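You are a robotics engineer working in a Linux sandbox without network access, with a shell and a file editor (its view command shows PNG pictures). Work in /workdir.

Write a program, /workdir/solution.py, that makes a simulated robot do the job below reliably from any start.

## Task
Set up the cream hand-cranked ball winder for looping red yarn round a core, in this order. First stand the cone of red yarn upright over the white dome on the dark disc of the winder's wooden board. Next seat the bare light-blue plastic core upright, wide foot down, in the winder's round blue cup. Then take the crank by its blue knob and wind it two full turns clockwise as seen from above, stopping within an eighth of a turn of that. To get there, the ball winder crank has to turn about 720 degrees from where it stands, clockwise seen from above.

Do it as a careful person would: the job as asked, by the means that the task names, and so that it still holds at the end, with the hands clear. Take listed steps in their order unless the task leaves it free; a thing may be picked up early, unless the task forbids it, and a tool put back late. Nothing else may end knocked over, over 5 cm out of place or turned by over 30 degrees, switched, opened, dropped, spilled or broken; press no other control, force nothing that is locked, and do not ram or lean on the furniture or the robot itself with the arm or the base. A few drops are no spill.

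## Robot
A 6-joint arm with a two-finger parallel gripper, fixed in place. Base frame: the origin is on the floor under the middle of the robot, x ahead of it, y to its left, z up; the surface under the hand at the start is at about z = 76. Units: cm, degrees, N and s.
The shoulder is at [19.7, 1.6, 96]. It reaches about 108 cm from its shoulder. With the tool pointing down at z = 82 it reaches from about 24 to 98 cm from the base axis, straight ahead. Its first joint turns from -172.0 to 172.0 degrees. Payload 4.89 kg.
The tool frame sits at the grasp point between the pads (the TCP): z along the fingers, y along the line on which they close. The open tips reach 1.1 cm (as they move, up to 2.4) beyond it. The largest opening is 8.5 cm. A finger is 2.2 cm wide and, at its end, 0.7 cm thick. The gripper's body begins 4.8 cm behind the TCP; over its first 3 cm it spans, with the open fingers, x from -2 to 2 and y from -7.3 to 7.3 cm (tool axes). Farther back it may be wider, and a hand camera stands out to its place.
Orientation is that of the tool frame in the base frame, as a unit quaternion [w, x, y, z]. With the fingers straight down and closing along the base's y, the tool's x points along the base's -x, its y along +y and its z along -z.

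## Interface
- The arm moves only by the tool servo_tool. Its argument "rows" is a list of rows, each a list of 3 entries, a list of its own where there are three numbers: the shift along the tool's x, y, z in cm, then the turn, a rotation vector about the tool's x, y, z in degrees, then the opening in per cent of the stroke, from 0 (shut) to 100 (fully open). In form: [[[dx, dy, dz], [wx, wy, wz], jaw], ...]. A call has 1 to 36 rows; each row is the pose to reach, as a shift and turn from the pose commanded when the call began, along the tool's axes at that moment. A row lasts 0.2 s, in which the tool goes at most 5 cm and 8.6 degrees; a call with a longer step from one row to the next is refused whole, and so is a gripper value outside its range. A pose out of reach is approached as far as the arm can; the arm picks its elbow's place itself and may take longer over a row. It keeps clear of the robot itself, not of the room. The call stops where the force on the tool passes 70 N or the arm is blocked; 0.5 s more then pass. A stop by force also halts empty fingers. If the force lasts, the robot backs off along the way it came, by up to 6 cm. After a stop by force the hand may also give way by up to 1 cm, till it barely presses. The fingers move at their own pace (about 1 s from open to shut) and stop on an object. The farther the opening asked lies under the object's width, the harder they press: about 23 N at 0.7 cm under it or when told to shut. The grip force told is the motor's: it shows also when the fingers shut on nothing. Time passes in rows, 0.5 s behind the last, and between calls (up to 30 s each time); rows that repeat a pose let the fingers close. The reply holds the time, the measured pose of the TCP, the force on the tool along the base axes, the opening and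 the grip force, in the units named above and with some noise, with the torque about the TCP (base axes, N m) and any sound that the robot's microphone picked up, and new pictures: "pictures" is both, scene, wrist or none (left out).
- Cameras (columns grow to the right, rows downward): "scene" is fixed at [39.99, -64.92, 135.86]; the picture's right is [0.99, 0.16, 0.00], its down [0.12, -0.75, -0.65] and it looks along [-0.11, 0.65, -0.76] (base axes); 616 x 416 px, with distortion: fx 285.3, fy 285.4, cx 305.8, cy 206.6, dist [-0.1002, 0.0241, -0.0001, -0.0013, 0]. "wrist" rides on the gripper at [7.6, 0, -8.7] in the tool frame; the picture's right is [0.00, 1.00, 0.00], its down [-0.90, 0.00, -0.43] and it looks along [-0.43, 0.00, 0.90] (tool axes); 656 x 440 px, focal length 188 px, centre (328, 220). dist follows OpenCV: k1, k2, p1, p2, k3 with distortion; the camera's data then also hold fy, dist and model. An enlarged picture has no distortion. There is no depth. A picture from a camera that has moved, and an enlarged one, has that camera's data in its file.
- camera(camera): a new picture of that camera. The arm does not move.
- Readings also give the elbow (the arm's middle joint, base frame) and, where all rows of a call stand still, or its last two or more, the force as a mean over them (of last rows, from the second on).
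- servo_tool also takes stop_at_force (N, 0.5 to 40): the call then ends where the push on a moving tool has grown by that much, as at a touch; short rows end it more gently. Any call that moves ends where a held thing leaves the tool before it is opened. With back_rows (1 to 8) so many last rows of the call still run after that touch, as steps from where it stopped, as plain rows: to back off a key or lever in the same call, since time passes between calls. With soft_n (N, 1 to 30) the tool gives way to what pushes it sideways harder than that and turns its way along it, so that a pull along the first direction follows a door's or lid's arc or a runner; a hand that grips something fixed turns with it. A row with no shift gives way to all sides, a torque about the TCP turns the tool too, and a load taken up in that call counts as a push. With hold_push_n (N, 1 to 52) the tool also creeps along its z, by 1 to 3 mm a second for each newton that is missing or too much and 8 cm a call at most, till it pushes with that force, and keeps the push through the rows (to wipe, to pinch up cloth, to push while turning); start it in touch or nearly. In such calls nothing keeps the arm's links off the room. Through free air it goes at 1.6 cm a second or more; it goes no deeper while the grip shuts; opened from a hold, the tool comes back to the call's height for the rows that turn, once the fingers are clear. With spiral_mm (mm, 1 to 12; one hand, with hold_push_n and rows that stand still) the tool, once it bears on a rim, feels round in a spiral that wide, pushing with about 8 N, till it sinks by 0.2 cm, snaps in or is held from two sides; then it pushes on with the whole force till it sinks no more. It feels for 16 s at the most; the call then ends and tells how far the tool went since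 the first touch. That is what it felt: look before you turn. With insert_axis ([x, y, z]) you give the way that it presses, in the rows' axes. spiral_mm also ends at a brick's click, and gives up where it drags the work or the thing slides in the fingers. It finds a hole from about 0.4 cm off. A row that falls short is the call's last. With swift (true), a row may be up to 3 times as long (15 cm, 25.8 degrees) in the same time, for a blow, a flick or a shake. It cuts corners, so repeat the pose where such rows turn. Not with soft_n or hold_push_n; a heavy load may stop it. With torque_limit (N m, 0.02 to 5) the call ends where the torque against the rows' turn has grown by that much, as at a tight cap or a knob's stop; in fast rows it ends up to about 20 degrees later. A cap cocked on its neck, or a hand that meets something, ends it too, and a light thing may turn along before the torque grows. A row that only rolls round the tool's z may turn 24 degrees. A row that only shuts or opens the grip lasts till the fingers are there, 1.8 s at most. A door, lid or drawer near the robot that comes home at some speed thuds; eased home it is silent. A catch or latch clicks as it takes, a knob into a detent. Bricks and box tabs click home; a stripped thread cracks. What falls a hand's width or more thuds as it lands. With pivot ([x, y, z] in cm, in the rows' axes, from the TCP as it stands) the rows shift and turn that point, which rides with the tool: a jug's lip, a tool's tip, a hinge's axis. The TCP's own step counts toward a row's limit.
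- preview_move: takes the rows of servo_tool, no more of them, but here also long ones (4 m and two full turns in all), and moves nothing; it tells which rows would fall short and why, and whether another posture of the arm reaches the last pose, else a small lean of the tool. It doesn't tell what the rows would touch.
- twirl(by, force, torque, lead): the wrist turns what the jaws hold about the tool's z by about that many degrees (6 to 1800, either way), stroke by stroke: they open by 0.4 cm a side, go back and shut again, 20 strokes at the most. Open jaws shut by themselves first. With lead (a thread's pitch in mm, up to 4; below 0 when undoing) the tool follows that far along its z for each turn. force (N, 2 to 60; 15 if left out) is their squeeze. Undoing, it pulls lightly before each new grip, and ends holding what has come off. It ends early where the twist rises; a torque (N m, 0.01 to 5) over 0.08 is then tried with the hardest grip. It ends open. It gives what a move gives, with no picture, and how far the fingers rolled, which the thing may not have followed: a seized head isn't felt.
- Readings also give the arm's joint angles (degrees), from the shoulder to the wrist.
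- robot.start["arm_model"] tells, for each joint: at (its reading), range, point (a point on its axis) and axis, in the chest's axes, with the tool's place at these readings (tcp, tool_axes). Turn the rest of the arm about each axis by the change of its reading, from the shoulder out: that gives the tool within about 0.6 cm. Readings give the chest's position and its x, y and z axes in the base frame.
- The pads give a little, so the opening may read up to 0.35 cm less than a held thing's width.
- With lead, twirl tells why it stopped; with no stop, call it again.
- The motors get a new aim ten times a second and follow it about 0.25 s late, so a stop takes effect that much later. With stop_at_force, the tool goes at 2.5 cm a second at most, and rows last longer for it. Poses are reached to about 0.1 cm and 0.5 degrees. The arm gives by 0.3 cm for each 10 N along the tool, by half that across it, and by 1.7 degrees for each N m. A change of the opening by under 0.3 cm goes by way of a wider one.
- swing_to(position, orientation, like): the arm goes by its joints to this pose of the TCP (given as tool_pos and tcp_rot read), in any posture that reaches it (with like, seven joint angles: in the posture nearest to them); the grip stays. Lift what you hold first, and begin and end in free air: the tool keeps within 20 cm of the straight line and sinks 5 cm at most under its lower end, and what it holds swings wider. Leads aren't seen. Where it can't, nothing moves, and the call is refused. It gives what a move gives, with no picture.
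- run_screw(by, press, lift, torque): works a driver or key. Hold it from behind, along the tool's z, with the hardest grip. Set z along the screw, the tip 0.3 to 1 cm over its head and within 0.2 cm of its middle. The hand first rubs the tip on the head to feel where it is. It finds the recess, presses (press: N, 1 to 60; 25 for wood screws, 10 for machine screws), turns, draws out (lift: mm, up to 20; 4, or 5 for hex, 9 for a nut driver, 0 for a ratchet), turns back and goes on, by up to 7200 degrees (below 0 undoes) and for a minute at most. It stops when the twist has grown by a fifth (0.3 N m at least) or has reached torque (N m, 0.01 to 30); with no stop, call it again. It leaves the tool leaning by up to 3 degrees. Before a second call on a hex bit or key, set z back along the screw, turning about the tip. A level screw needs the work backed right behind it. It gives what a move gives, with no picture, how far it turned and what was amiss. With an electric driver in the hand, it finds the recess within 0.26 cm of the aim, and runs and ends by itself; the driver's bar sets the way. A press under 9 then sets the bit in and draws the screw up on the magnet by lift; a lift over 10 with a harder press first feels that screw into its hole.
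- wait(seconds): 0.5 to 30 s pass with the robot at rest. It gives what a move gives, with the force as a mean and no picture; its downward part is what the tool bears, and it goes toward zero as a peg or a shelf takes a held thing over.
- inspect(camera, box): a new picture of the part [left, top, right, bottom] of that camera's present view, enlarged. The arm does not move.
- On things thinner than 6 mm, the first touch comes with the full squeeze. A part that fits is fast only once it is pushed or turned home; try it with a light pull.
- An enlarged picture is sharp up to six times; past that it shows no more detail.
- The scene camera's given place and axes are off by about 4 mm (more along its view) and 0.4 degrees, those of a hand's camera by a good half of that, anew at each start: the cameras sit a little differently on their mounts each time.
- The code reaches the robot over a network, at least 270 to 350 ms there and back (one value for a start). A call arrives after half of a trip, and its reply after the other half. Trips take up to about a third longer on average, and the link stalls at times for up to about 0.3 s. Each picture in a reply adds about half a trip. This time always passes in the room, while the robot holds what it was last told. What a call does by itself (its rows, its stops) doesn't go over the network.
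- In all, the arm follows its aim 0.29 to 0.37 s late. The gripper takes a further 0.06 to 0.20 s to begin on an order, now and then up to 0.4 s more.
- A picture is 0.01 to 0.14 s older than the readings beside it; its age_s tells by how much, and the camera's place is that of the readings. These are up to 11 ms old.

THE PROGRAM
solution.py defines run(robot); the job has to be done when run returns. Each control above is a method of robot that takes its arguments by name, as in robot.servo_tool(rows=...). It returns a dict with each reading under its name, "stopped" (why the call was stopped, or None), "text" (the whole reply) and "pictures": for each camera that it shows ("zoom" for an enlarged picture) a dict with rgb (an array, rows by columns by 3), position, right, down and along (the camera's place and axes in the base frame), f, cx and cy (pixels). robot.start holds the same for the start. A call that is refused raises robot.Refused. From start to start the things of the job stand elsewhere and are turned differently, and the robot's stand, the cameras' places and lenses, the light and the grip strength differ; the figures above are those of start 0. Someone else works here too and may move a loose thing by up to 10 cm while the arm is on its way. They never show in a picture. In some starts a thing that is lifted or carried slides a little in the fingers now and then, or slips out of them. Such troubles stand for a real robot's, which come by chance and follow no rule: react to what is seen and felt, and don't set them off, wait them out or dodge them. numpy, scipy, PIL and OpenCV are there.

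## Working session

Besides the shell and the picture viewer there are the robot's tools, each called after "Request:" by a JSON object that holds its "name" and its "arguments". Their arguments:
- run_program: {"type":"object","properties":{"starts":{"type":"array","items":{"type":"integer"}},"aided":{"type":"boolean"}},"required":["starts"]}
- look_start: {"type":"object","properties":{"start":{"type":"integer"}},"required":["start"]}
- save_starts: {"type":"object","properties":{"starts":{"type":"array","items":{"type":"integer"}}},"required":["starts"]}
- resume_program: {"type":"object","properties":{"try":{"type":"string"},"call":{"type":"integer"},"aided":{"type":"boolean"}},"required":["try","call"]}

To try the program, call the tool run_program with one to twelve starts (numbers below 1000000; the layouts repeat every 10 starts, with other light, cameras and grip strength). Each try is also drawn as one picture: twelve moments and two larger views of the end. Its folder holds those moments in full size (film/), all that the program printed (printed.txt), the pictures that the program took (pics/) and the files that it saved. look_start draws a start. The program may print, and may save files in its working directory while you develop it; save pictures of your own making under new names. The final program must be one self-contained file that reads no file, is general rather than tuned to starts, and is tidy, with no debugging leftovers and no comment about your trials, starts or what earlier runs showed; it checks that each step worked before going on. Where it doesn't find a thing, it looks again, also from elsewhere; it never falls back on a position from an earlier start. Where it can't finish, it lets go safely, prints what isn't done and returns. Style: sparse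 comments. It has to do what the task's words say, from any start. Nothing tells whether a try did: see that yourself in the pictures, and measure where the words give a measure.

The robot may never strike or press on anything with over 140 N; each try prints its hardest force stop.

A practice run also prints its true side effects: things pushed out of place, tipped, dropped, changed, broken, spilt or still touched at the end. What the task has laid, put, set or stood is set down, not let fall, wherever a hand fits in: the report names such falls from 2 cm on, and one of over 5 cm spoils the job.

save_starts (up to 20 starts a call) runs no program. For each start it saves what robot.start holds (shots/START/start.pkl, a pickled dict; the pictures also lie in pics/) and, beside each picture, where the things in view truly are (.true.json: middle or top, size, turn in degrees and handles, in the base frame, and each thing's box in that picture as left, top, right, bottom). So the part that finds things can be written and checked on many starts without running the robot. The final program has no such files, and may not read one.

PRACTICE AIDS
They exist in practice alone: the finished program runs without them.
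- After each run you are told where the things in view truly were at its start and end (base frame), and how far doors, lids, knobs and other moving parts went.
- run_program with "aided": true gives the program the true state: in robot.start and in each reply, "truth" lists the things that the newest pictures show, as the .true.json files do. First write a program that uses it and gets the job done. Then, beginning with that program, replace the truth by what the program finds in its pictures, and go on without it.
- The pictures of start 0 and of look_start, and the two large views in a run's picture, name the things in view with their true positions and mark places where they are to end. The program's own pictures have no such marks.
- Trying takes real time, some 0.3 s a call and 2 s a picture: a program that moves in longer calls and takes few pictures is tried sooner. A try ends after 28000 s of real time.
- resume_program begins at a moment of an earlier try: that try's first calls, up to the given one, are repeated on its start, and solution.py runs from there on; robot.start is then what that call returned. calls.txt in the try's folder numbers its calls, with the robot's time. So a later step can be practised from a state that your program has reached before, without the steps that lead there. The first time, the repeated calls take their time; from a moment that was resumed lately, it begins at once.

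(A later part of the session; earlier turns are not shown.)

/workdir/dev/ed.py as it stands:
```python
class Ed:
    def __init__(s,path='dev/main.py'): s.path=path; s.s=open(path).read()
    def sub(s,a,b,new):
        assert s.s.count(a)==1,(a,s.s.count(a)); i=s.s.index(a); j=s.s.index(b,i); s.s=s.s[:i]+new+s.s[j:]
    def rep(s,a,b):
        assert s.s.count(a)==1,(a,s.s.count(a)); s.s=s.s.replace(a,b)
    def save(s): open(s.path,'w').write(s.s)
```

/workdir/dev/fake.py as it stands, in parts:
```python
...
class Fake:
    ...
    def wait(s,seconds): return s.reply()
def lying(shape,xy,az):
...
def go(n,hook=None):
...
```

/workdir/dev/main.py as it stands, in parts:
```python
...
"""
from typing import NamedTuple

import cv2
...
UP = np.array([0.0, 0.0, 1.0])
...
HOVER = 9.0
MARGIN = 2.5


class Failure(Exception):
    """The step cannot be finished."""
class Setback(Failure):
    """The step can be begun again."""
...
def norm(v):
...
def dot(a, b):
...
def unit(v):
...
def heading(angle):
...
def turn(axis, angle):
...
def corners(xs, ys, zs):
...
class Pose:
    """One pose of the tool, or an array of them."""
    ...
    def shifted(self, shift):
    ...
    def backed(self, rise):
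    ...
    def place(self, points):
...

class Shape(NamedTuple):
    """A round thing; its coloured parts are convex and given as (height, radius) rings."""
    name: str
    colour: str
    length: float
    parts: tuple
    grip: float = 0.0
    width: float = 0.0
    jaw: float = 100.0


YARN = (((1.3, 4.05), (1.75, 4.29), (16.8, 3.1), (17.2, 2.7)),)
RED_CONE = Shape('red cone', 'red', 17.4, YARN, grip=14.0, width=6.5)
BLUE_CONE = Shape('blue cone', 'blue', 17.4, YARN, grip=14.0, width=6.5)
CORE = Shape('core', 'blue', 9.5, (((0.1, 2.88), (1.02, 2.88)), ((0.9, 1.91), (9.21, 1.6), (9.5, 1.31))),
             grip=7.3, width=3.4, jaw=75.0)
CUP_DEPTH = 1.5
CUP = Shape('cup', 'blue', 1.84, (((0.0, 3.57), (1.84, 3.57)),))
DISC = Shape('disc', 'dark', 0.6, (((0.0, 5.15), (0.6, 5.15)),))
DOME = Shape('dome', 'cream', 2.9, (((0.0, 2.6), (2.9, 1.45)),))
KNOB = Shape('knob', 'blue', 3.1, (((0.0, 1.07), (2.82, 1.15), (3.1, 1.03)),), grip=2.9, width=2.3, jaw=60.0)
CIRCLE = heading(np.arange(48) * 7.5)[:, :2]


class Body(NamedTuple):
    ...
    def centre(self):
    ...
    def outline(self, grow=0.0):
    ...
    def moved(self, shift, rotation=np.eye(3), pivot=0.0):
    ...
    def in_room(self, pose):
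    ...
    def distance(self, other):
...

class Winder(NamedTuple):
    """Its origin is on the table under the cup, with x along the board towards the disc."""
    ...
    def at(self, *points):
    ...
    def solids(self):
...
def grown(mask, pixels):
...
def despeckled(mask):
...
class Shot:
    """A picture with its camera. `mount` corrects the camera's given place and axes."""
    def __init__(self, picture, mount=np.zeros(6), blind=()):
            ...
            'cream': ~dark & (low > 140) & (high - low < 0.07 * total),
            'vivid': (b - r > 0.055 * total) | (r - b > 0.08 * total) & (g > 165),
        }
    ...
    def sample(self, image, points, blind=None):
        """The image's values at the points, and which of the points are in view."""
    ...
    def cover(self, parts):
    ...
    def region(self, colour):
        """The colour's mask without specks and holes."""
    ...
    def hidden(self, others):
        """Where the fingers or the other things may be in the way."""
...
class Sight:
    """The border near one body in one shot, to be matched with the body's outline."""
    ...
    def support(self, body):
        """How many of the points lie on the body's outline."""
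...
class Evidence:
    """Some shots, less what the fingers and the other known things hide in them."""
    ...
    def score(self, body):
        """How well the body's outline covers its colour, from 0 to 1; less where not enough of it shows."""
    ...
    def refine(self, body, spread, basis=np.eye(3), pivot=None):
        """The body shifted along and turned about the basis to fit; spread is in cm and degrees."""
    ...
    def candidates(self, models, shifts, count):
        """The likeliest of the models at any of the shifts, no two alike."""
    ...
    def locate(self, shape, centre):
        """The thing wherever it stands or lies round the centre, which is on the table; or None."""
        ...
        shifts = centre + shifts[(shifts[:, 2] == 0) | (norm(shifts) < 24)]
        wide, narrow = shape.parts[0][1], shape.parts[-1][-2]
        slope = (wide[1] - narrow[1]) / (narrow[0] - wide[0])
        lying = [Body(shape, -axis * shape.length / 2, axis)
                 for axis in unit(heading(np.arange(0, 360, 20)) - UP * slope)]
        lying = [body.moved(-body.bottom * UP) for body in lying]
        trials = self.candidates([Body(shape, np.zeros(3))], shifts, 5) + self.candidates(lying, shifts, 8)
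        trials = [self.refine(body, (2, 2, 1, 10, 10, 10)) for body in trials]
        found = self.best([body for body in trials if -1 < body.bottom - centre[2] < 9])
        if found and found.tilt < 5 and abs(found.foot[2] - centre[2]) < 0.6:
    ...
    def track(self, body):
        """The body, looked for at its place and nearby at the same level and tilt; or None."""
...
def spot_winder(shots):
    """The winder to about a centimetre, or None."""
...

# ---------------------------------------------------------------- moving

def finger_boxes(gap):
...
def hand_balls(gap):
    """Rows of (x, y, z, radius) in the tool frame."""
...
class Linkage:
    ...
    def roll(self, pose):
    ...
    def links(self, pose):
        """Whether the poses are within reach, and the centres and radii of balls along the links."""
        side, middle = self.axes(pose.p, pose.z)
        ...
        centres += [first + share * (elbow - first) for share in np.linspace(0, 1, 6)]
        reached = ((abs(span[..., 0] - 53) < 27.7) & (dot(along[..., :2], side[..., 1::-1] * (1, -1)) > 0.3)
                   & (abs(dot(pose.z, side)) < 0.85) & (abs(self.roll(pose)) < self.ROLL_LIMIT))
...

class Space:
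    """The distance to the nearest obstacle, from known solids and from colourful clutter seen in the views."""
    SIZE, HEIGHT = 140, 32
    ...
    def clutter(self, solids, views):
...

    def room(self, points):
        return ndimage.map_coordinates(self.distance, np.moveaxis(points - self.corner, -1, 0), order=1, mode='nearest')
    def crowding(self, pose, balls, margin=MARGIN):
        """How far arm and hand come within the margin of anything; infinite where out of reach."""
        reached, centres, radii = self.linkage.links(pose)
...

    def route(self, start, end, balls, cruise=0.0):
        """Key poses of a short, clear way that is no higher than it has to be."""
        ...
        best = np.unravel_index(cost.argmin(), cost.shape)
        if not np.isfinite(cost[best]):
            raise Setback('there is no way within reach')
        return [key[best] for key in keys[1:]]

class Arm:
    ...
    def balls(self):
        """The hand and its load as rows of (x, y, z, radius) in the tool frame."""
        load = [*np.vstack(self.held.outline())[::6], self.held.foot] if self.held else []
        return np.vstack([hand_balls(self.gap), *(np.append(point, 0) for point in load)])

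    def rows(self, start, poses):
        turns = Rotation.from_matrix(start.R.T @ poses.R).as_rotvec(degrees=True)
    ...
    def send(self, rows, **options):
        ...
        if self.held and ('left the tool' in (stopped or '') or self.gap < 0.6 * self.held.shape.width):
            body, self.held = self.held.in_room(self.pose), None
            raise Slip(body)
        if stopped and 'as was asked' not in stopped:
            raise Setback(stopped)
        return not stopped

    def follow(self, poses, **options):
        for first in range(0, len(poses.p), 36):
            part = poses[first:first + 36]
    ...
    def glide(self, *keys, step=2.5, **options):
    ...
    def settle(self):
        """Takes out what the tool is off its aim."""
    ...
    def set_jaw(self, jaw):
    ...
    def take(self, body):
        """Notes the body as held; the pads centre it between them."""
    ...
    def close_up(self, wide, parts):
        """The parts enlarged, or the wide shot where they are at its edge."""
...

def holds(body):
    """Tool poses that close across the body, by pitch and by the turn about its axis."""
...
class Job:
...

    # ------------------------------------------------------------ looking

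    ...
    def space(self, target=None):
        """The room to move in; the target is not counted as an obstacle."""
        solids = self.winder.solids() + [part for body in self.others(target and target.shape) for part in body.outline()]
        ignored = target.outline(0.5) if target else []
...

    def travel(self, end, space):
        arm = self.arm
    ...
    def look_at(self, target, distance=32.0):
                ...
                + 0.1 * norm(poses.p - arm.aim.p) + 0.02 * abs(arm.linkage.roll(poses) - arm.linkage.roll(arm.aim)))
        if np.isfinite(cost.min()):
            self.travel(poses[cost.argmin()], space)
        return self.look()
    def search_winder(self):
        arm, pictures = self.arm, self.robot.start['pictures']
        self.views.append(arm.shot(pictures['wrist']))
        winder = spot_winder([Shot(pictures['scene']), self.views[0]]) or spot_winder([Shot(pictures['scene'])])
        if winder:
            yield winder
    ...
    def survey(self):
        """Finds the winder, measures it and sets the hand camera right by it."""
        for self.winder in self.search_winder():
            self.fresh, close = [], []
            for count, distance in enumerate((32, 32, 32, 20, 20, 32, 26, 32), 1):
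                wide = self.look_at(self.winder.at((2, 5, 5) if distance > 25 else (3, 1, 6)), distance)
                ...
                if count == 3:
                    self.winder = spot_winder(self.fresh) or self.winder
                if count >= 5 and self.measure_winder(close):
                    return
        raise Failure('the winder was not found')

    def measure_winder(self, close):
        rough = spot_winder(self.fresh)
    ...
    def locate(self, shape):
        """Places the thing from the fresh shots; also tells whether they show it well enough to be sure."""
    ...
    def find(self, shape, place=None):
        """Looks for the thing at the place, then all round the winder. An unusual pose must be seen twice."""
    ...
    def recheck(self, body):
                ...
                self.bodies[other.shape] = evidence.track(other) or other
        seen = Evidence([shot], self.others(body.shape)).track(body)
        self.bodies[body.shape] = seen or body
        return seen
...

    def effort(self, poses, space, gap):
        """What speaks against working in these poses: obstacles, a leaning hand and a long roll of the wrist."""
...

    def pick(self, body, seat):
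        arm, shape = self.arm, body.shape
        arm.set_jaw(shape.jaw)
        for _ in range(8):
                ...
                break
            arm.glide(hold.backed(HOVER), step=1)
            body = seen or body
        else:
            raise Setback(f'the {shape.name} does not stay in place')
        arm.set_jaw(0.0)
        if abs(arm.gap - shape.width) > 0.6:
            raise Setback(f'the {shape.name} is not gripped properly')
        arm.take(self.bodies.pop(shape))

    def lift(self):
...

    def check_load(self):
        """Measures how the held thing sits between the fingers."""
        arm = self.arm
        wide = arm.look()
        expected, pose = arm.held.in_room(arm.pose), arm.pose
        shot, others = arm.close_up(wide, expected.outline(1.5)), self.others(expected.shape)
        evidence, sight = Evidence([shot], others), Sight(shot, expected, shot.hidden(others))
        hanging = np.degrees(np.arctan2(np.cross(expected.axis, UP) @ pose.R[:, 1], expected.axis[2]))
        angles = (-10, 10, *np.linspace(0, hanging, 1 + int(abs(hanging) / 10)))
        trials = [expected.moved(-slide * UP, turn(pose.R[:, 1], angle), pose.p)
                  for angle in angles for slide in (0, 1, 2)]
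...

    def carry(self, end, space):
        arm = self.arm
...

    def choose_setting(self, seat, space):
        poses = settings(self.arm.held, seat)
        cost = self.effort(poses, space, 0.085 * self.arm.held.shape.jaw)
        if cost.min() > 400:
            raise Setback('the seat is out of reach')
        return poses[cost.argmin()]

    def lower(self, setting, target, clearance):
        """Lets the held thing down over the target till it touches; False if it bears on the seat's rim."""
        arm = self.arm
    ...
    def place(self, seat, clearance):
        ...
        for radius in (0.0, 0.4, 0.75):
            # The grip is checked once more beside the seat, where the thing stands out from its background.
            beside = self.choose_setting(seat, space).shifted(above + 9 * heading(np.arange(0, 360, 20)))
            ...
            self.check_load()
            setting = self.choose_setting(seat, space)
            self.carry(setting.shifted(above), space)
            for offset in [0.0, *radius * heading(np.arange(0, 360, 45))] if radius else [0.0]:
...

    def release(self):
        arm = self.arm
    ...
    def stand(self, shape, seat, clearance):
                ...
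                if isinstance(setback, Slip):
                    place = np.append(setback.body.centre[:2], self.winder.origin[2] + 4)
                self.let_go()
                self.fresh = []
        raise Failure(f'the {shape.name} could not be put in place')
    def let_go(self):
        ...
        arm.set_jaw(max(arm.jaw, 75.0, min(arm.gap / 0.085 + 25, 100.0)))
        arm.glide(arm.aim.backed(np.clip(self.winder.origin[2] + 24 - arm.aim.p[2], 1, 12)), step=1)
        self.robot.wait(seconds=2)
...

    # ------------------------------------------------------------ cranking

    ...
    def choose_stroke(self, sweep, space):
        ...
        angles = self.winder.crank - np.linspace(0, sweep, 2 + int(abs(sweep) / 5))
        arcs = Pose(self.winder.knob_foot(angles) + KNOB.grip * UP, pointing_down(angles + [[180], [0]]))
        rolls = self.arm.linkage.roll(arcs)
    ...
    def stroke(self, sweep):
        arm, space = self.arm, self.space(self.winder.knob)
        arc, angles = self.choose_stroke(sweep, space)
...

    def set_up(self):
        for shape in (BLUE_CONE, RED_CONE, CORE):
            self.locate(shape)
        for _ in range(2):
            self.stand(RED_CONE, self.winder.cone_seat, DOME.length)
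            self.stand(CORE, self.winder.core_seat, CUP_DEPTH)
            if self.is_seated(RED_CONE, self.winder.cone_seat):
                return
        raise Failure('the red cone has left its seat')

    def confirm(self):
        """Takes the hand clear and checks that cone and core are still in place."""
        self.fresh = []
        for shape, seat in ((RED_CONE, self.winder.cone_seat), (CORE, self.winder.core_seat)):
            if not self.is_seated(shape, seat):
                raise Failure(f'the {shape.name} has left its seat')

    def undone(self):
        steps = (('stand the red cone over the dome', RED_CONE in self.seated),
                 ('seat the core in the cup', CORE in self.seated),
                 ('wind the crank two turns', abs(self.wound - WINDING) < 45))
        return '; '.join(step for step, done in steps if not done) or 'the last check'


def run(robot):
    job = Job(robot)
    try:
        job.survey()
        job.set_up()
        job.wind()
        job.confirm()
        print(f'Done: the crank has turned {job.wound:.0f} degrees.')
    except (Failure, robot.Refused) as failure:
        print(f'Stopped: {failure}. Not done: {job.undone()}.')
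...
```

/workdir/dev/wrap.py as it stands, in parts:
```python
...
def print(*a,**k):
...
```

View /tmp/a.png

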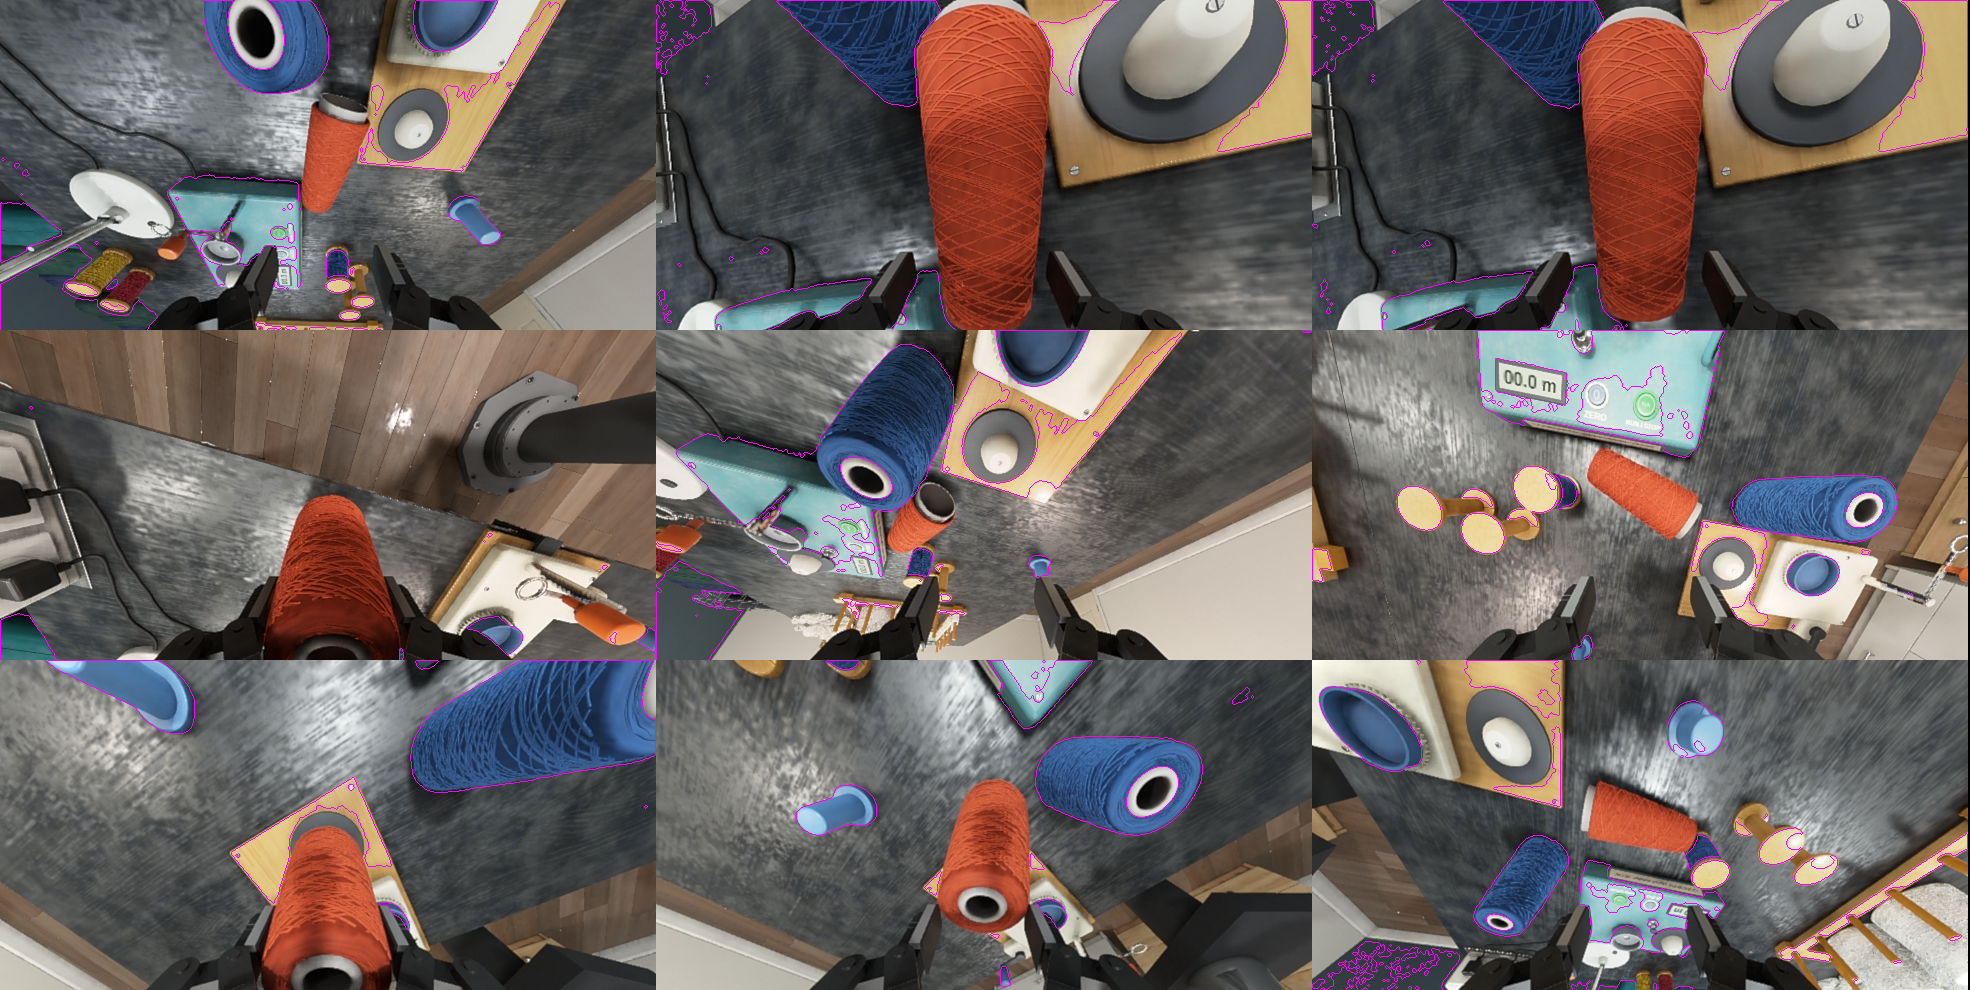

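```bash
cd /workdir; cat > /tmp/e1.py <<'E'
import sys; sys.path.insert(0,'dev')
from ed import Ed
e=Ed()
e.rep("from typing import NamedTuple\n","from contextlib import suppress\nfrom typing import NamedTuple\n")
e.rep("MARGIN = 2.5\n","MARGIN = 2.5\nAWKWARD = 45.0\nIMPOSSIBLE = 400.0\n")
e.sub("class Shape(NamedTuple):","CUP_DEPTH = 1.5",'''class Shape(NamedTuple):
    """A round thing; its coloured parts are convex and given as (height, radius) rings. The best grip comes first."""
    name: str
    colour: str
    length: float
    parts: tuple
    grips: tuple = ()
    jaw: float = 100.0

    def girth(self, height):
        return 2 * np.interp(height, *zip(*self.parts[-1]))

    @property
    def width(self):
        return self.girth(self.grips[0])


YARN = (((1.3, 4.05), (1.75, 4.29), (16.8, 3.1), (17.2, 2.7)),)
RED_CONE = Shape('red cone', 'red', 17.4, YARN, grips=(13.3, 14.1, 11.5, 9.0, 6.5))
BLUE_CONE = RED_CONE._replace(name='blue cone', colour='blue')
CORE = Shape('core', 'blue', 9.5, (((0.1, 2.88), (1.02, 2.88)), ((0.9, 1.91), (9.21, 1.6), (9.5, 1.31))),
             grips=(6.4, 7.8, 4.5), jaw=75.0)
''')
e.rep("grip=2.9, width=2.3, jaw=60.0)","grips=(2.9,), jaw=60.0)")
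e.rep("KNOB.grip * UP","KNOB.grips[0] * UP")
e.rep('''class Winder(NamedTuple):''','''def lying(shape, angles):
    """The thing on its side over the origin, with its top towards each of the angles."""
    wide, narrow = shape.parts[0][1], shape.parts[-1][-2]
    slope = (wide[1] - narrow[1]) / (narrow[0] - wide[0])
    bodies = [Body(shape, -axis * shape.length / 2, axis) for axis in unit(heading(angles) - UP * slope)]
    return [body.moved(-body.bottom * UP) for body in bodies]


class Winder(NamedTuple):''')
e.sub("        wide, narrow = shape.parts[0][1], shape.parts[-1][-2]\n        slope = (wide[1] - narrow[1]) / (narrow[0] - wide[0])\n        lying = [","        trials = [self.refine(body, (2, 2, 1, 10",'''        trials = self.candidates([Body(shape, np.zeros(3))], shifts, 5)
        trials += self.candidates(lying(shape, np.arange(0, 360, 20)), shifts, 8)
''')
e.rep("""'vivid': (b - r > 0.055 * total) | (r - b > 0.08 * total) & (g > 165),""","""'vivid': (g - r > 0.04 * total) & (g > 70) | (r - b > np.where(g > 165, 0.08, 0.23) * total),""")
e.rep('''        """Whether the poses are within reach, and the centres and radii of balls along the links."""''','''        """The strain of reaching the poses, and the centres and radii of balls along the links."""''')
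e.sub("        reached = ((abs(span","class Space:",'''        span = span[..., 0]
        sound = ((span > 25.3) & (dot(along[..., :2], side[..., 1::-1] * (1, -1)) > 0.3)
                 & (abs(dot(pose.z, side)) < 0.85) & (abs(self.roll(pose)) < self.ROLL_LIMIT))
        strain = np.maximum(span + 5.5 - self.UPPER_ARM - self.FOREARM, 0) ** 4
        return np.where(sound, strain, 1e5), np.stack(centres, -2), np.full(len(centres), 6.0)


class Clutter:
    """What else stands on the table: the cells of a grid that look colourful from all sides."""
    SIZE, LEVELS = 140, np.arange(2, 15, 3)

    def __init__(self, winder, shots):
        self.corner, self.solids = winder.origin - (self.SIZE / 2, self.SIZE / 2, 0), winder.solids()
        axes = np.arange(self.SIZE), np.arange(self.SIZE), self.LEVELS
        self.cells = self.corner + np.stack(np.meshgrid(*axes, indexing='ij'), -1)
        self.colourful, self.plain = np.zeros((2,) + self.cells.shape[:-1], int)
        for shot in shots:
            self.add(shot)

    def add(self, shot):
        vivid = ndimage.binary_fill_holes(grown(despeckled(shot.mask['vivid']), 6))
        known = grown(shot.cover(self.solids) | shot.blind | shot.region('red') | shot.region('blue'), 3)
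        value, seen = shot.sample(~grown(~vivid, 4), self.cells, known)
        self.colourful += seen & value
        self.plain += seen & ~value

    @property
    def heights(self):
        filled = np.cumprod(self.plain <= 0.25 * self.colourful, -1) * (self.colourful >= 2)
        return (filled * (self.LEVELS + 2.0)).max(-1)


''')
e.sub('''    """The distance to the nearest obstacle, from''',"    def room(self, points):",'''    """The distance to the nearest obstacle."""
    HEIGHT = 32

    def __init__(self, linkage, clutter, solids):
        self.linkage, self.corner = linkage, clutter.corner
        heights = clutter.heights
        for solid in clutter.solids + solids:
            stamp = np.zeros(heights.shape, np.uint8)
            hull = cv2.convexHull(np.rint((solid - self.corner)[:, 1::-1] * 8).astype(np.int32))
            cv2.fillConvexPoly(stamp, hull, 1, shift=3)
            heights = np.maximum(heights, stamp * (solid[:, 2].max() - self.corner[2] + 0.5))
        self.distance = ndimage.distance_transform_edt(np.arange(self.HEIGHT) > heights[..., None])

''')
e.sub('''        """How far arm and hand come within the margin''',"    def route(self",'''        """How far arm and hand come within the margin of anything, and the arm to the end of its reach."""
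        strain, centres, radii = self.linkage.links(pose)
        room = self.room(np.concatenate([centres, pose.place(balls[:, :3])], -2)) - np.append(radii, balls[:, 3])
        return strain + (np.maximum(margin - room, 0) ** 2 + 20 * np.maximum(-room, 0) ** 2).sum(-1)

''')
e.rep('''        if not np.isfinite(cost[best]):
            raise Setback('there is no way within reach')
''','')
e.sub("        load = [*np.vstack(self.held.outline())[::6]","    def rows(self",'''        held = self.held
        if not held:
            return hand_balls(self.gap)
        points = np.vstack([np.vstack(held.outline())[::6], held.foot])
        waist = np.append(held.centre, held.shape.girth(held.shape.length / 2) / 2)
        return np.vstack([hand_balls(self.gap), np.pad(points, ((0, 0), (0, 1))), waist])

''')
e.sub("def holds(body):","    # ------------------------------------------------------------ looking",'''def grasps(shape):
    """The ways to hold the thing clear of the gripper's body, as one body of many poses in the tool frame."""
    pitches = [0] + [sign * pitch for pitch in (8, 16, 24, 34, 45, 56, 68, 80, 92, 105, 120) for sign in (1, -1)]
    feet, axes = [], []
    for height in shape.grips:
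        for axis in -UP @ turn([0, 1, 0], pitches):
            body = Body(shape, -height * axis, axis)
            rings = body.outline()[-1].reshape(-1, len(CIRCLE), 3)
            skin = np.concatenate([np.linspace(a, b, 20) for a, b in zip(rings, rings[1:])]).reshape(-1, 3)
            if (skin[:, 2] > np.where(abs(skin[:, 0]) < 2.4, -4.35, -6.5)).all():
                feet.append(body.foot)
                axes.append(axis)
    return Body(shape, np.array(feet), np.array(axes))


def holding(held, body):
    """Tool poses that bring what is held to the body's place, by the turn about its axis."""
    side = unit(np.cross(body.axis, UP)) if body.tilt > 1e-3 else np.array([0.0, 1.0, 0.0])
    base = np.column_stack([np.cross(body.axis, side), side, -body.axis])
    pitch = np.degrees(np.arctan2(held.axis[..., 0], -held.axis[..., 2]))
    R = base @ turn(UP, np.arange(0, 360, 15)) @ turn([0, 1, 0], pitch)[..., None, :, :]
    return Pose(body.foot - dot(R, held.foot[..., None, None, :]), R)


class Job:
    def __init__(self, robot):
        self.robot, self.arm = robot, Arm(robot)
        self.winder = self.clutter = self.first_crank = None
        self.bodies = {}
        self.fresh = []
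        self.bumps = []
        self.seated = set()
        self.dropped = False

''')
e.sub('''        solids = self.winder.solids() + [part for body''',"    def travel(self",'''        solids = [part for body in self.others(target) for part in body.outline()]
        return Space(self.arm.linkage, self.clutter, solids)

    def look(self):
        shot = self.arm.look()
        self.clutter.add(shot)
        self.fresh.append(shot)
        return shot

''')
e.rep('''"""The room to move in; the target is not counted as an obstacle."""''','''"""The room to move in; a thing of the target's shape is not counted as an obstacle."""''')
e.rep("self.space(self.winder.knob)","self.space(KNOB)")
e.rep("        if np.isfinite(cost.min()):\n","        if cost.min() < IMPOSSIBLE:\n")
e.rep('''        self.views.append(arm.shot(pictures['wrist']))
        winder = spot_winder([Shot(pictures['scene']), self.views[0]]) or spot_winder([Shot(pictures['scene'])])
''','''        scene = Shot(pictures['scene'])
        winder = spot_winder([scene, arm.shot(pictures['wrist'])]) or spot_winder([scene])
''')
e.rep('''            self.fresh, close = [], []
''','''            self.clutter, self.bodies, self.fresh, close = Clutter(self.winder, []), {}, [], []
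''')
e.rep('''                    self.winder = spot_winder(self.fresh) or self.winder
''','''                    self.winder = spot_winder(self.fresh) or self.winder
                    self.take_stock(BLUE_CONE, RED_CONE)
''')
e.rep('''                if count >= 5 and self.measure_winder(close):
                    return
''','''                if count >= 5 and self.measure_winder(close):
                    return self.take_stock(BLUE_CONE, RED_CONE, CORE)
''')
e.rep('''    def measure_winder(self, close):''','''    def take_stock(self, *shapes):
        self.clutter = Clutter(self.winder, self.fresh)
        for shape in shapes:
            self.locate(shape)

    def measure_winder(self, close):''')
e.rep('''        seen = Evidence([shot], self.others(body.shape)).track(body)
''','''        evidence = Evidence([shot], self.others(body.shape))
        seen = evidence.track(body)
        # One shot tells little about the distance of a fallen thing.
        if seen and body.tilt > 5 and evidence.score(body) > evidence.score(seen) - 0.08:
            seen = body
''')
e.sub("    def effort(self","    def pick(self",'''    def effort(self, poses, space, shape):
        """What speaks against working in these poses: obstacles, a leaning hand and a long roll of the wrist."""
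        balls, linkage = hand_balls(0.085 * shape.jaw), self.arm.linkage
        lean = np.degrees(np.arccos(np.clip(-poses.z[..., 2], -1, 1)))
        return (space.crowding(poses, balls) + 0.5 * space.crowding(poses.backed(HOVER), balls)
                + 0.05 * lean + (lean / 25) ** 2 + IMPOSSIBLE * (lean > 95) + 100 * poses.R[..., 2, 1] ** 2
                + abs(linkage.roll(poses) - linkage.roll(self.arm.aim)) / 200)

    def rate_holds(self, body, seat, space):
        """Poses to grip the body in, and the effort of each with that of standing it on the seat."""
        shape, ways = body.shape, grasps(body.shape)
        poses = holding(ways, body)
        tips = poses.p[..., 2] + 2.3 * poses.z[..., 2] - 1.1 * abs(poses.R[..., 2, 0])
        poses = poses.shifted(np.maximum(body.bottom + 0.4 - tips, 0)[..., None] * UP)
        # Where the seat is awkward to reach with a grip, the thing is first put down for a better one.
        onward = np.minimum(self.effort(holding(ways, Body(shape, seat)), space, shape).min(1), AWKWARD)
        onward += abs(norm(ways.foot) - shape.grips[0])
        cost = self.effort(poses, space, shape) + IMPOSSIBLE * (poses.z[..., 2] > -0.5) + onward[:, None]
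        for bump in self.bumps:
            cost += 80 * np.exp(-(norm(poses.p - bump.p) / 2) ** 2 - (norm(poses.z - bump.z) / 0.5) ** 2)
        return poses, cost

    def choose_hold(self, body, seat):
        poses, cost = self.rate_holds(body, seat, self.space(body.shape))
        if cost.min() > IMPOSSIBLE:
            raise Failure(f'the {body.shape.name} is out of reach')
        return poses[np.unravel_index(cost.argmin(), cost.shape)]

''')
e.rep('''            arm.glide(hold.backed(HOVER), step=1)
            body = seen or body
''','''            if not arrived:
                self.bumps.append(hold)
            arm.glide(hold.backed(HOVER), step=1)
            body = seen or body
''')
e.rep('''        if abs(arm.gap - shape.width) > 0.6:
            raise Setback(f'the {shape.name} is not gripped properly')
        arm.take(self.bodies.pop(shape))
''','''        if abs(arm.gap + 0.1 - shape.girth((hold.p - body.foot) @ body.axis)) > 0.6:
            raise Setback(f'the {shape.name} is not gripped properly')
        arm.take(self.bodies.pop(shape))
        self.bumps = []
''')
e.sub("    def check_load(self):","    def carry(self",'''    def check_load(self):
        """Measures how the held thing sits between the fingers, and tells how far it has shifted."""
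        arm, before = self.arm, self.arm.held
        wide, pose, others = arm.look(), arm.pose, self.others(before.shape)
        body = fit_load(wide, pose, before.in_room(pose), others, range(-30, 31, 10), (0, 1.2, 2.4, 3.6, 4.8))
        body = fit_load(arm.close_up(wide, body.outline(1.5)), pose, body, others, (-5, 0, 5), (-0.8, 0, 0.8))
        arm.take(body)
        return arm.held.distance(before)

''')
e.rep('''# ---------------------------------------------------------------- moving
''','''def fit_load(shot, pose, expected, others, swings, slides):
    """The thing in the fingers, which may have swung about the pads and slid down."""
    evidence, sight = Evidence([shot], others), Sight(shot, expected, shot.hidden(others))
    hanging = np.degrees(np.arctan2(np.cross(expected.axis, UP) @ pose.R[:, 1], expected.axis[2]))
    trials = [expected.moved(-slide * UP).moved(0, turn(pose.R[:, 1], angle), pose.p)
              for angle in (*swings, *np.linspace(0, hanging, 1 + int(abs(hanging) / 10))[1:]) for slide in slides]
    trials = [expected] + sorted(trials, key=evidence.score)[-9:]
    trials = [evidence.refine(body, (0.4, 0.2, 0.5, 0.1, 4, 0.1), pose.R, pose.p) for body in trials]
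    seen = max(trials, key=lambda body: sight.support(body) * evidence.score(body) ** 4)
    return seen if evidence.score(seen) > 0.7 else expected


# ---------------------------------------------------------------- moving
''')
e.sub("    def choose_setting(self","    def lower(self",'''    def choose_setting(self, seat, space):
        held = self.arm.held
        poses = holding(held, Body(held.shape, seat))
        cost = self.effort(poses, space, held.shape)
        if cost.min() > AWKWARD + 5:
            raise Setback(f'the {held.shape.name} needs another grip')
        return poses[cost.argmin()]

''')
e.sub("            # The grip is checked once more beside","            setting = self.choose_setting(seat, space)\n            self.carry(setting.shifted(above)",'''            # The grip is checked beside the seat, where the thing stands out from its background.
            for _ in range(3):
                beside = self.choose_setting(seat, space).shifted(above + 9 * heading(np.arange(0, 360, 20)))
                crowding = space.crowding(beside, arm.balls)
                self.carry(beside[np.argmin(crowding + 0.2 * norm(beside.p - arm.aim.p))], space)
                if self.check_load() < 1.0:
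                    break
''')
e.rep('''                    place = np.append(setback.body.centre[:2], self.winder.origin[2] + 4)
                self.let_go()
''','''                    place, self.dropped = np.append(setback.body.centre[:2], self.winder.origin[2] + 4), True
                self.let_go()
''')
e.sub("        arm.glide(arm.aim.backed(np.clip(self.winder","    # ------------------------------------------------------------ cranking",'''        with suppress(Setback):
            arm.glide(arm.aim.backed(np.clip(self.winder.origin[2] + 24 - arm.aim.p[2], 1, 12)), step=1)
        self.robot.wait(seconds=2)

    def park(self):
        """Puts the held thing on a free spot, standing or lying as is best for this grip and the next."""
        arm, space, shape = self.arm, self.space(), self.arm.held.shape
        spots = self.winder.at(*corners(np.arange(0, 31, 3), np.arange(-24, 25, 3), (0,)))
        shadow = np.vstack([radius * heading(np.arange(0, 360, 20)) for radius in (3, 6, 9, 12)])
        taken = (space.room(spots[:, None] + shadow + UP) < 0.9) @ norm(shadow) ** -1.0
        spot = spots[np.argmin(norm(spots - arm.aim.p) + 20 * taken)]
        choices = []
        for body in [Body(shape, np.zeros(3))] + lying(shape, np.arange(0, 360, 30)):
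            body = body.moved(spot)
            poses = holding(arm.held, body)
            cost = self.effort(poses, space, shape) + space.crowding(poses.shifted(MARGIN * UP), arm.balls)
            onward = self.rate_holds(body, self.seat(shape), space)[1].min()
            choices.append((cost.min() + onward, poses[cost.argmin()]))
        setting = min(choices, key=lambda choice: choice[0])[1]
        self.carry(setting.shifted(MARGIN * UP), space)
        arm.glide(setting.shifted(-2 * UP), step=0.3, stop_at_force=4)
        self.release()

''')
e.save()
E
python /tmp/e1.py; grep -n "seat" dev/main.py | cut -c1-150
```

```text
199:    def cone_seat(self):
203:    def core_seat(self):
211:        round_parts = self.cup, self.disc, Body(DOME, self.cone_seat)
814:        self.seated = set()
932:    def is_seated(self, shape, seat):
933:        """Whether the thing stands on the seat, as seen from at least two sides."""
934:        ideal = Body(shape, seat)
942:                    self.seated.add(shape)
944:        self.seated.discard(shape)
973:    def rate_holds(self, body, seat, space):
974:        """Poses to grip the body in, and the effort of each with that of standing it on the seat."""
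979:        # Where the seat is awkward to reach with a grip, the thing is first put down for a better one.
980:        onward = np.minimum(self.effort(holding(ways, Body(shape, seat)), space, shape).min(1), AWKWARD)
987:    def choose_hold(self, body, seat):
988:        poses, cost = self.rate_holds(body, seat, self.space(body.shape))
993:    def pick(self, body, seat):
997:            hold = self.choose_hold(body, seat)
1047:    def choose_setting(self, seat, space):
1049:        poses = holding(held, Body(held.shape, seat))
1056:        """Lets the held thing down over the target till it touches; False if it bears on the seat's rim."""
1066:    def place(self, seat, clearance):
1067:        """Sets the held thing down on the seat, which lies `clearance` under what surrounds it, and lets go."""
1071:            # The grip is checked beside the seat, where the thing stands out from its background.
1073:                beside = self.choose_setting(seat, space).shifted(above + 9 * heading(np.arange(0, 360, 20)))
1078:            setting = self.choose_setting(seat, space)
1081:                if self.lower(setting.shifted(offset), seat + offset, clearance):
1084:        raise Setback(f'the {arm.held.shape.name} does not go into its seat')
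1092:    def stand(self, shape, seat, clearance):
1093:        """Fetches the thing and stands it on the seat, beginning again after a slip or a miss."""
1099:                self.pick(self.find(shape, place), seat)
1101:                self.place(seat, clearance)
1103:                if self.is_seated(shape, seat):
1105:                print(f'Trying again: the {shape.name} is not standing in its seat.')
1139:            onward = self.rate_holds(body, self.seat(shape), space)[1].min()
1216:            self.stand(RED_CONE, self.winder.cone_seat, DOME.length)
1217:            self.stand(CORE, self.winder.core_seat, CUP_DEPTH)
1218:            if self.is_seated(RED_CONE, self.winder.cone_seat):
1220:        raise Failure('the red cone has left its seat')
1225:        for shape, seat in ((RED_CONE, self.winder.cone_seat), (CORE, self.winder.core_seat)):
1226:            if not self.is_seated(shape, seat):
1227:                raise Failure(f'the {shape.name} has left its seat')
1230:        steps = (('stand the red cone over the dome', RED_CONE in self.seated),
1231:                 ('seat the core in the cup', CORE in self.seated),
```

```bash
cd /workdir; cat > /tmp/e2.py <<'E'
import sys; sys.path.insert(0,'dev')
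from ed import Ed
e=Ed()
e.rep("from typing import NamedTuple\n","from functools import lru_cache\nfrom typing import NamedTuple\n")
e.rep("def grasps(shape):","@lru_cache\ndef grasps(shape):")
e.rep('''    """A round thing; its coloured parts are convex and given as (height, radius) rings. The best grip comes first."""
''','''    """A round thing. Its coloured parts are convex and given as (height, radius) rings.

    grips are heights to take it at, the best first; rim is how high its seat's edge or peg stands over the seat.
    """
''')
e.rep("    jaw: float = 100.0\n\n    def girth","    jaw: float = 100.0\n    rim: float = 0.0\n\n    def girth")
e.rep("grips=(13.3, 14.1, 11.5, 9.0, 6.5))","grips=(13.3, 14.1, 11.5, 9.0, 6.5), rim=2.9)")
e.rep("colour='blue')","colour='blue', rim=0.0)")
e.rep("jaw=75.0)\nCUP_DEPTH = 1.5\n","jaw=75.0, rim=1.5)\n")
e.rep("        self.bodies = {}\n        self.fresh = []\n        self.bumps = []\n","        self.bodies, self.goals = {}, {}\n        self.fresh, self.bumps = [], []\n")
e.rep('''    def is_seated(self, shape, seat):
        """Whether the thing stands on the seat, as seen from at least two sides."""
        ideal = Body(shape, seat)
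''','''    def is_seated(self, shape):
        """Whether the thing stands where it belongs, as seen from at least two sides."""
        ideal = self.goals[shape]
''')
e.sub("    def rate_holds(self","        arm, shape = self.arm, body.shape\n        arm.set_jaw(shape.jaw)",'''    def rate_grasps(self, shape, space):
        """For each way to hold the thing, the least effort of standing it on its seat."""
        return self.effort(holding(grasps(shape), self.goals[shape]), space, shape).min(1)

    def rate_holds(self, body, space):
        """Poses to grip the body in, and their effort with what follows from them."""
        shape, ways = body.shape, grasps(body.shape)
        poses = holding(ways, body)
        tips = poses.p[..., 2] + 2.3 * poses.z[..., 2] - 1.1 * abs(poses.R[..., 2, 0])
        poses = poses.shifted(np.maximum(body.bottom + 0.4 - tips, 0)[..., None] * UP)
        # With a grip that is awkward at the seat, the thing is first put down for a better one.
        onward = self.rate_grasps(shape, space)
        onward = np.minimum(onward - onward.min(), AWKWARD) + abs(norm(ways.foot) - shape.grips[0])
        cost = self.effort(poses, space, shape) + IMPOSSIBLE * (poses.z[..., 2] > -0.5) + onward[:, None]
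        for bump in self.bumps:
            cost += 80 * np.exp(-(norm(poses.p - bump.p) / 2) ** 2 - (norm(poses.z - bump.z) / 0.5) ** 2)
        return poses, cost

    def choose_hold(self, body):
        poses, cost = self.rate_holds(body, self.space(body.shape))
        if cost.min() > IMPOSSIBLE:
            raise Setback(f'the {body.shape.name} is out of reach')
        return poses[np.unravel_index(cost.argmin(), cost.shape)]

    def pick(self, body):
''')
e.rep("hold = self.choose_hold(body, seat)","hold = self.choose_hold(body)")
e.sub("    def choose_setting(self","    def release(self",'''    def choose_setting(self, space):
        shape = self.arm.held.shape
        poses = holding(self.arm.held, self.goals[shape])
        cost = self.effort(poses, space, shape)
        if cost.min() > min(self.rate_grasps(shape, space).min() + AWKWARD + 5, IMPOSSIBLE):
            raise Setback(f'the {shape.name} needs another grip')
        return poses[cost.argmin()]

    def lower(self, setting):
        """Lets the held thing down till it touches; False if it bears on the seat's rim."""
        arm = self.arm
        target = arm.held.in_room(setting).foot
        if not arm.glide(setting.shifted((arm.held.shape.rim + 0.7) * UP), step=0.5, stop_at_force=4):
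            return False
        arm.settle()
        miss = (target - arm.held.in_room(arm.pose).foot) * (1, 1, 0)
        arm.glide(arm.aim.shifted(miss))
        touched = not arm.glide(setting.shifted(miss - 1.5 * UP), step=0.3, stop_at_force=4)
        return touched and arm.held.in_room(arm.pose).foot[2] < target[2] + 0.95

    def place(self):
        """Sets the held thing down on its seat and lets go."""
        arm, space = self.arm, self.space()
        above = (arm.held.shape.rim + MARGIN) * UP
        for radius in (0.0, 0.4, 0.75):
            # The grip is checked beside the seat, where the thing stands out from its background.
            for _ in range(3):
                beside = self.choose_setting(space).shifted(above + 9 * heading(np.arange(0, 360, 20)))
                crowding = space.crowding(beside, arm.balls)
                self.carry(beside[np.argmin(crowding + 0.2 * norm(beside.p - arm.aim.p))], space)
                if self.check_load() < 1.0:
                    break
            setting = self.choose_setting(space)
            self.carry(setting.shifted(above), space)
            for offset in [0.0, *radius * heading(np.arange(0, 360, 45))] if radius else [0.0]:
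                if self.lower(setting.shifted(offset)):
                    return self.release()
            arm.glide(arm.aim.shifted((setting.p + above - arm.aim.p) * UP), step=0.8)
        raise Setback(f'the {arm.held.shape.name} does not go into its seat')

''')
e.rep("    def stand(self, shape, seat, clearance):\n        \"\"\"Fetches the thing and stands it on the seat,","    def stand(self, shape):\n        \"\"\"Fetches the thing and stands it on its seat,")
e.rep("self.pick(self.find(shape, place), seat)","self.pick(self.find(shape, place))")
e.rep("self.place(seat, clearance)","self.place()")
e.rep("                if self.is_seated(shape, seat):\n                    return","                if self.is_seated(shape):\n                    return")
e.rep("self.rate_holds(body, self.seat(shape), space)","self.rate_holds(body, space)")
e.sub("    def set_up(self):","    def undone(self):",'''    def set_up(self):
        self.goals = {RED_CONE: Body(RED_CONE, self.winder.cone_seat), CORE: Body(CORE, self.winder.core_seat)}
        for _ in range(2):
            self.stand(RED_CONE)
            self.stand(CORE)
            if self.is_seated(RED_CONE):
                return
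        raise Failure('the red cone has left its seat')

    def tidy(self, blue):
        """Stands the other cone up again if a falling thing has knocked it over."""
        self.goals[BLUE_CONE] = blue
        try:
            if self.dropped and self.find(BLUE_CONE, blue.centre).tilt > 10:
                self.stand(BLUE_CONE)
        except Failure as failure:
            print(f'Left as it is: {failure}.')

    def confirm(self):
        """Takes the hand clear and checks that cone and core are still in place."""
        self.fresh = []
        for shape in (RED_CONE, CORE):
            if not self.is_seated(shape):
                raise Failure(f'the {shape.name} has left its seat')

''')
e.rep('''        job.survey()
        job.set_up()
''','''        job.survey()
        blue = job.bodies.get(BLUE_CONE)
        job.set_up()
        if blue and blue.tilt < 5:
            job.tidy(blue)
''')
e.save()
E
python /tmp/e2.py; python - <<'E'
import sys; sys.path.insert(0,'dev')
from main import *
for sh in (RED_CONE,CORE):
    w=grasps(sh); print(sh.name,sh.width)
    h=norm(w.foot).round(1); p=np.degrees(np.arctan2(w.axis[:,0],-w.axis[:,2])).round()
    for k in sh.grips: print(' ',k,p[h==k])
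print(KNOB.width)
E
python dev/fake.py 0 1 4; cat /tmp/log.txt | grep -v route | cut -c1-170 | head -50
```

```text
red cone 6.753488372093023
  13.3 [  0.   8.  -8.  68. -68.  80. -80.  92. -92.]
  14.1 [  0.   8.  -8.  16. -16.  24. -24.  34. -34.  45. -45.  56. -56.  68.
 -68.  80. -80.  92. -92.]
  11.5 [ 80. -80.  92. -92.]
  9.0 [ 80. -80.  92. -92.]
  6.5 [ 80. -80.  92. -92.]
core 3.4096510228640193
  6.4 [   0.    8.   -8.   16.  -16.   24.  -24.   34.  -34.   45.  -45.   56.
  -56.   68.  -68.   80.  -80.   92.  -92.  105. -105.  120. -120.]
  7.8 [   0.    8.   -8.   16.  -16.   24.  -24.   34.  -34.   45.  -45.   56.
  -56.   68.  -68.   80.  -80.   92.  -92.  105. -105.  120. -120.]
  4.5 [  56.  -56.   68.  -68.   80.  -80.   92.  -92.  105. -105.  120. -120.]
2.2314285714285713
look_at [60.0, -20.0, 81.0] from [51.0, -23.0, 102.0] az=-160 lean=30 shot 1 call 2 cpu 0.3
look_at [60.0, -20.0, 81.0] from [68.0, -17.0, 102.0] az=20 lean=30 shot 3 call 5 cpu 0.3
look_at [60.0, -20.0, 81.0] from [58.0, -11.0, 102.0] az=100 lean=30 shot 5 call 8 cpu 0.3
locate blue cone [1, 3, 5] blue cone c=[47.9, -36.6, 84.7] tilt=0.0 ERR=[0.03, 0.02, 0.0] truetilt=0 True [1.0] [1.0, 0.99, 0.85, 0.8] cpu 0.9
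locate red cone [1, 3, 5] red cone c=[38.2, -30.7, 84.7] tilt=0.0 ERR=[0.02, 0.04, 0.0] truetilt=0 True [1.0] [0.99, 0.98, 0.98, 0.81] cpu 0.8
look_at [59.0, -24.0, 82.0] from [60.0, -25.0, 94.0] az=-60 lean=30 shot 7 call 11 cpu 0.3
look_at [59.0, -24.0, 82.0] from [64.0, -28.0, 92.0] az=140 lean=10 shot 9 call 14 cpu 0.3
winder True cup [-0.01, -0.0, -0.01] seat [-0.0, 0.02, -0.01] knob [-0.01, -0.03, -0.01] mount [0.0, 0.04, -0.08, -0.0, -0.01, 0.02] scores [0.99, 1.0] cpu 4.2
locate blue cone [1, 3, 5, 7, 9] blue cone c=[48.0, -36.5, 84.7] tilt=0.0 ERR=[0.05, 0.06, -0.01] truetilt=0 True [1.0] [1.0, 1.0, 0.99, 0.89] cpu 1.4
locate red cone [1, 3, 5, 7, 9] red cone c=[38.3, -30.7, 84.7] tilt=0.0 ERR=[0.11, 0.04, -0.01] truetilt=0 True [0.99] [0.99, 0.99, 0.99, 0.99] cpu 1.3
locate core [1, 3, 5, 7, 9] core c=[88.8, -27.4, 80.7] tilt=0.0 ERR=[-0.14, 0.08, -0.01] truetilt=0 True [0.99] [0.99, 0.99, 0.99, 0.99] cpu 0.9
locate red cone [1, 3, 5, 7, 9] red cone c=[38.3, -30.7, 84.7] tilt=0.0 ERR=[0.11, 0.04, -0.01] truetilt=0 True [0.99] [0.99, 0.99, 0.99, 0.99] cpu 1.3
hold [38.3, -30.7, 89.3] az=120 lean=0 cpu 0.1
recheck call 17 red cone c=[38.2, -30.7, 84.7] tilt=0.0 ERR=[-0.03, 0.04, -0.01] truetilt=0 [1.0, 1.0, 1.0] cpu 0.2
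recheck call 20 red cone c=[38.2, -30.6, 84.7] tilt=0.0 ERR=[-0.03, 0.07, -0.01] truetilt=0 [0.97, 0.97, 0.79, 0.7] cpu 0.3
Traceback (most recent call last):
  File "sol", line 1335, in run
  File "sol", line 1258, in run
  File "sol", line 1224, in set_up
  File "sol", line 1108, in stand
  File "sol", line 1296, in g
  File "sol", line 1025, in pick
  File "sol", line 762, in set_jaw
  File "sol", line 719, in send
  File "sol", line 1302, in f
  File "/workdir/dev/fake.py", line 54, in servo_tool
    if M.norm(b.foot+b.axis*sh.grip-n.p)<2: s.held=b.in_tool(n); s.gap=sh.width
                            ^^^^^^^
AttributeError: 'Shape' object has no attribute 'grip'. Did you mean: 'grips'?
Traceback (most recent call last):
  File "/workdir/dev/fake.py", line 74, in <module>
    for n in sys.argv[1:]: go(int(n))
                           ~~^^^^^^^^
  File "/workdir/dev/fake.py", line 71, in go
    exec(compile(src,'sol','exec'),g); f=Fake(n,hook); t=time.time(); g['run'](f)
                                                                      ~~~~~~~~^^^
  File "sol", line 1335, in run
  File "sol", line 1258, in run
  File "sol", line 1224, in set_up
  File "sol", line 1108, in stand
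  File "sol", line 1296, in g
  File "sol", line 1025, in pick
  File "sol", line 762, in set_jaw
  File "sol", line 719, in send
  File "sol", line 1302, in f
  File "/workdir/dev/fake.py", line 54, in servo_tool
    if M.norm(b.foot+b.axis*sh.grip-n.p)<2: s.held=b.in_tool(n); s.gap=sh.width
                            ^^^^^^^
AttributeError: 'Shape' object has no attribute 'grip'. Did you mean: 'grips'?
```

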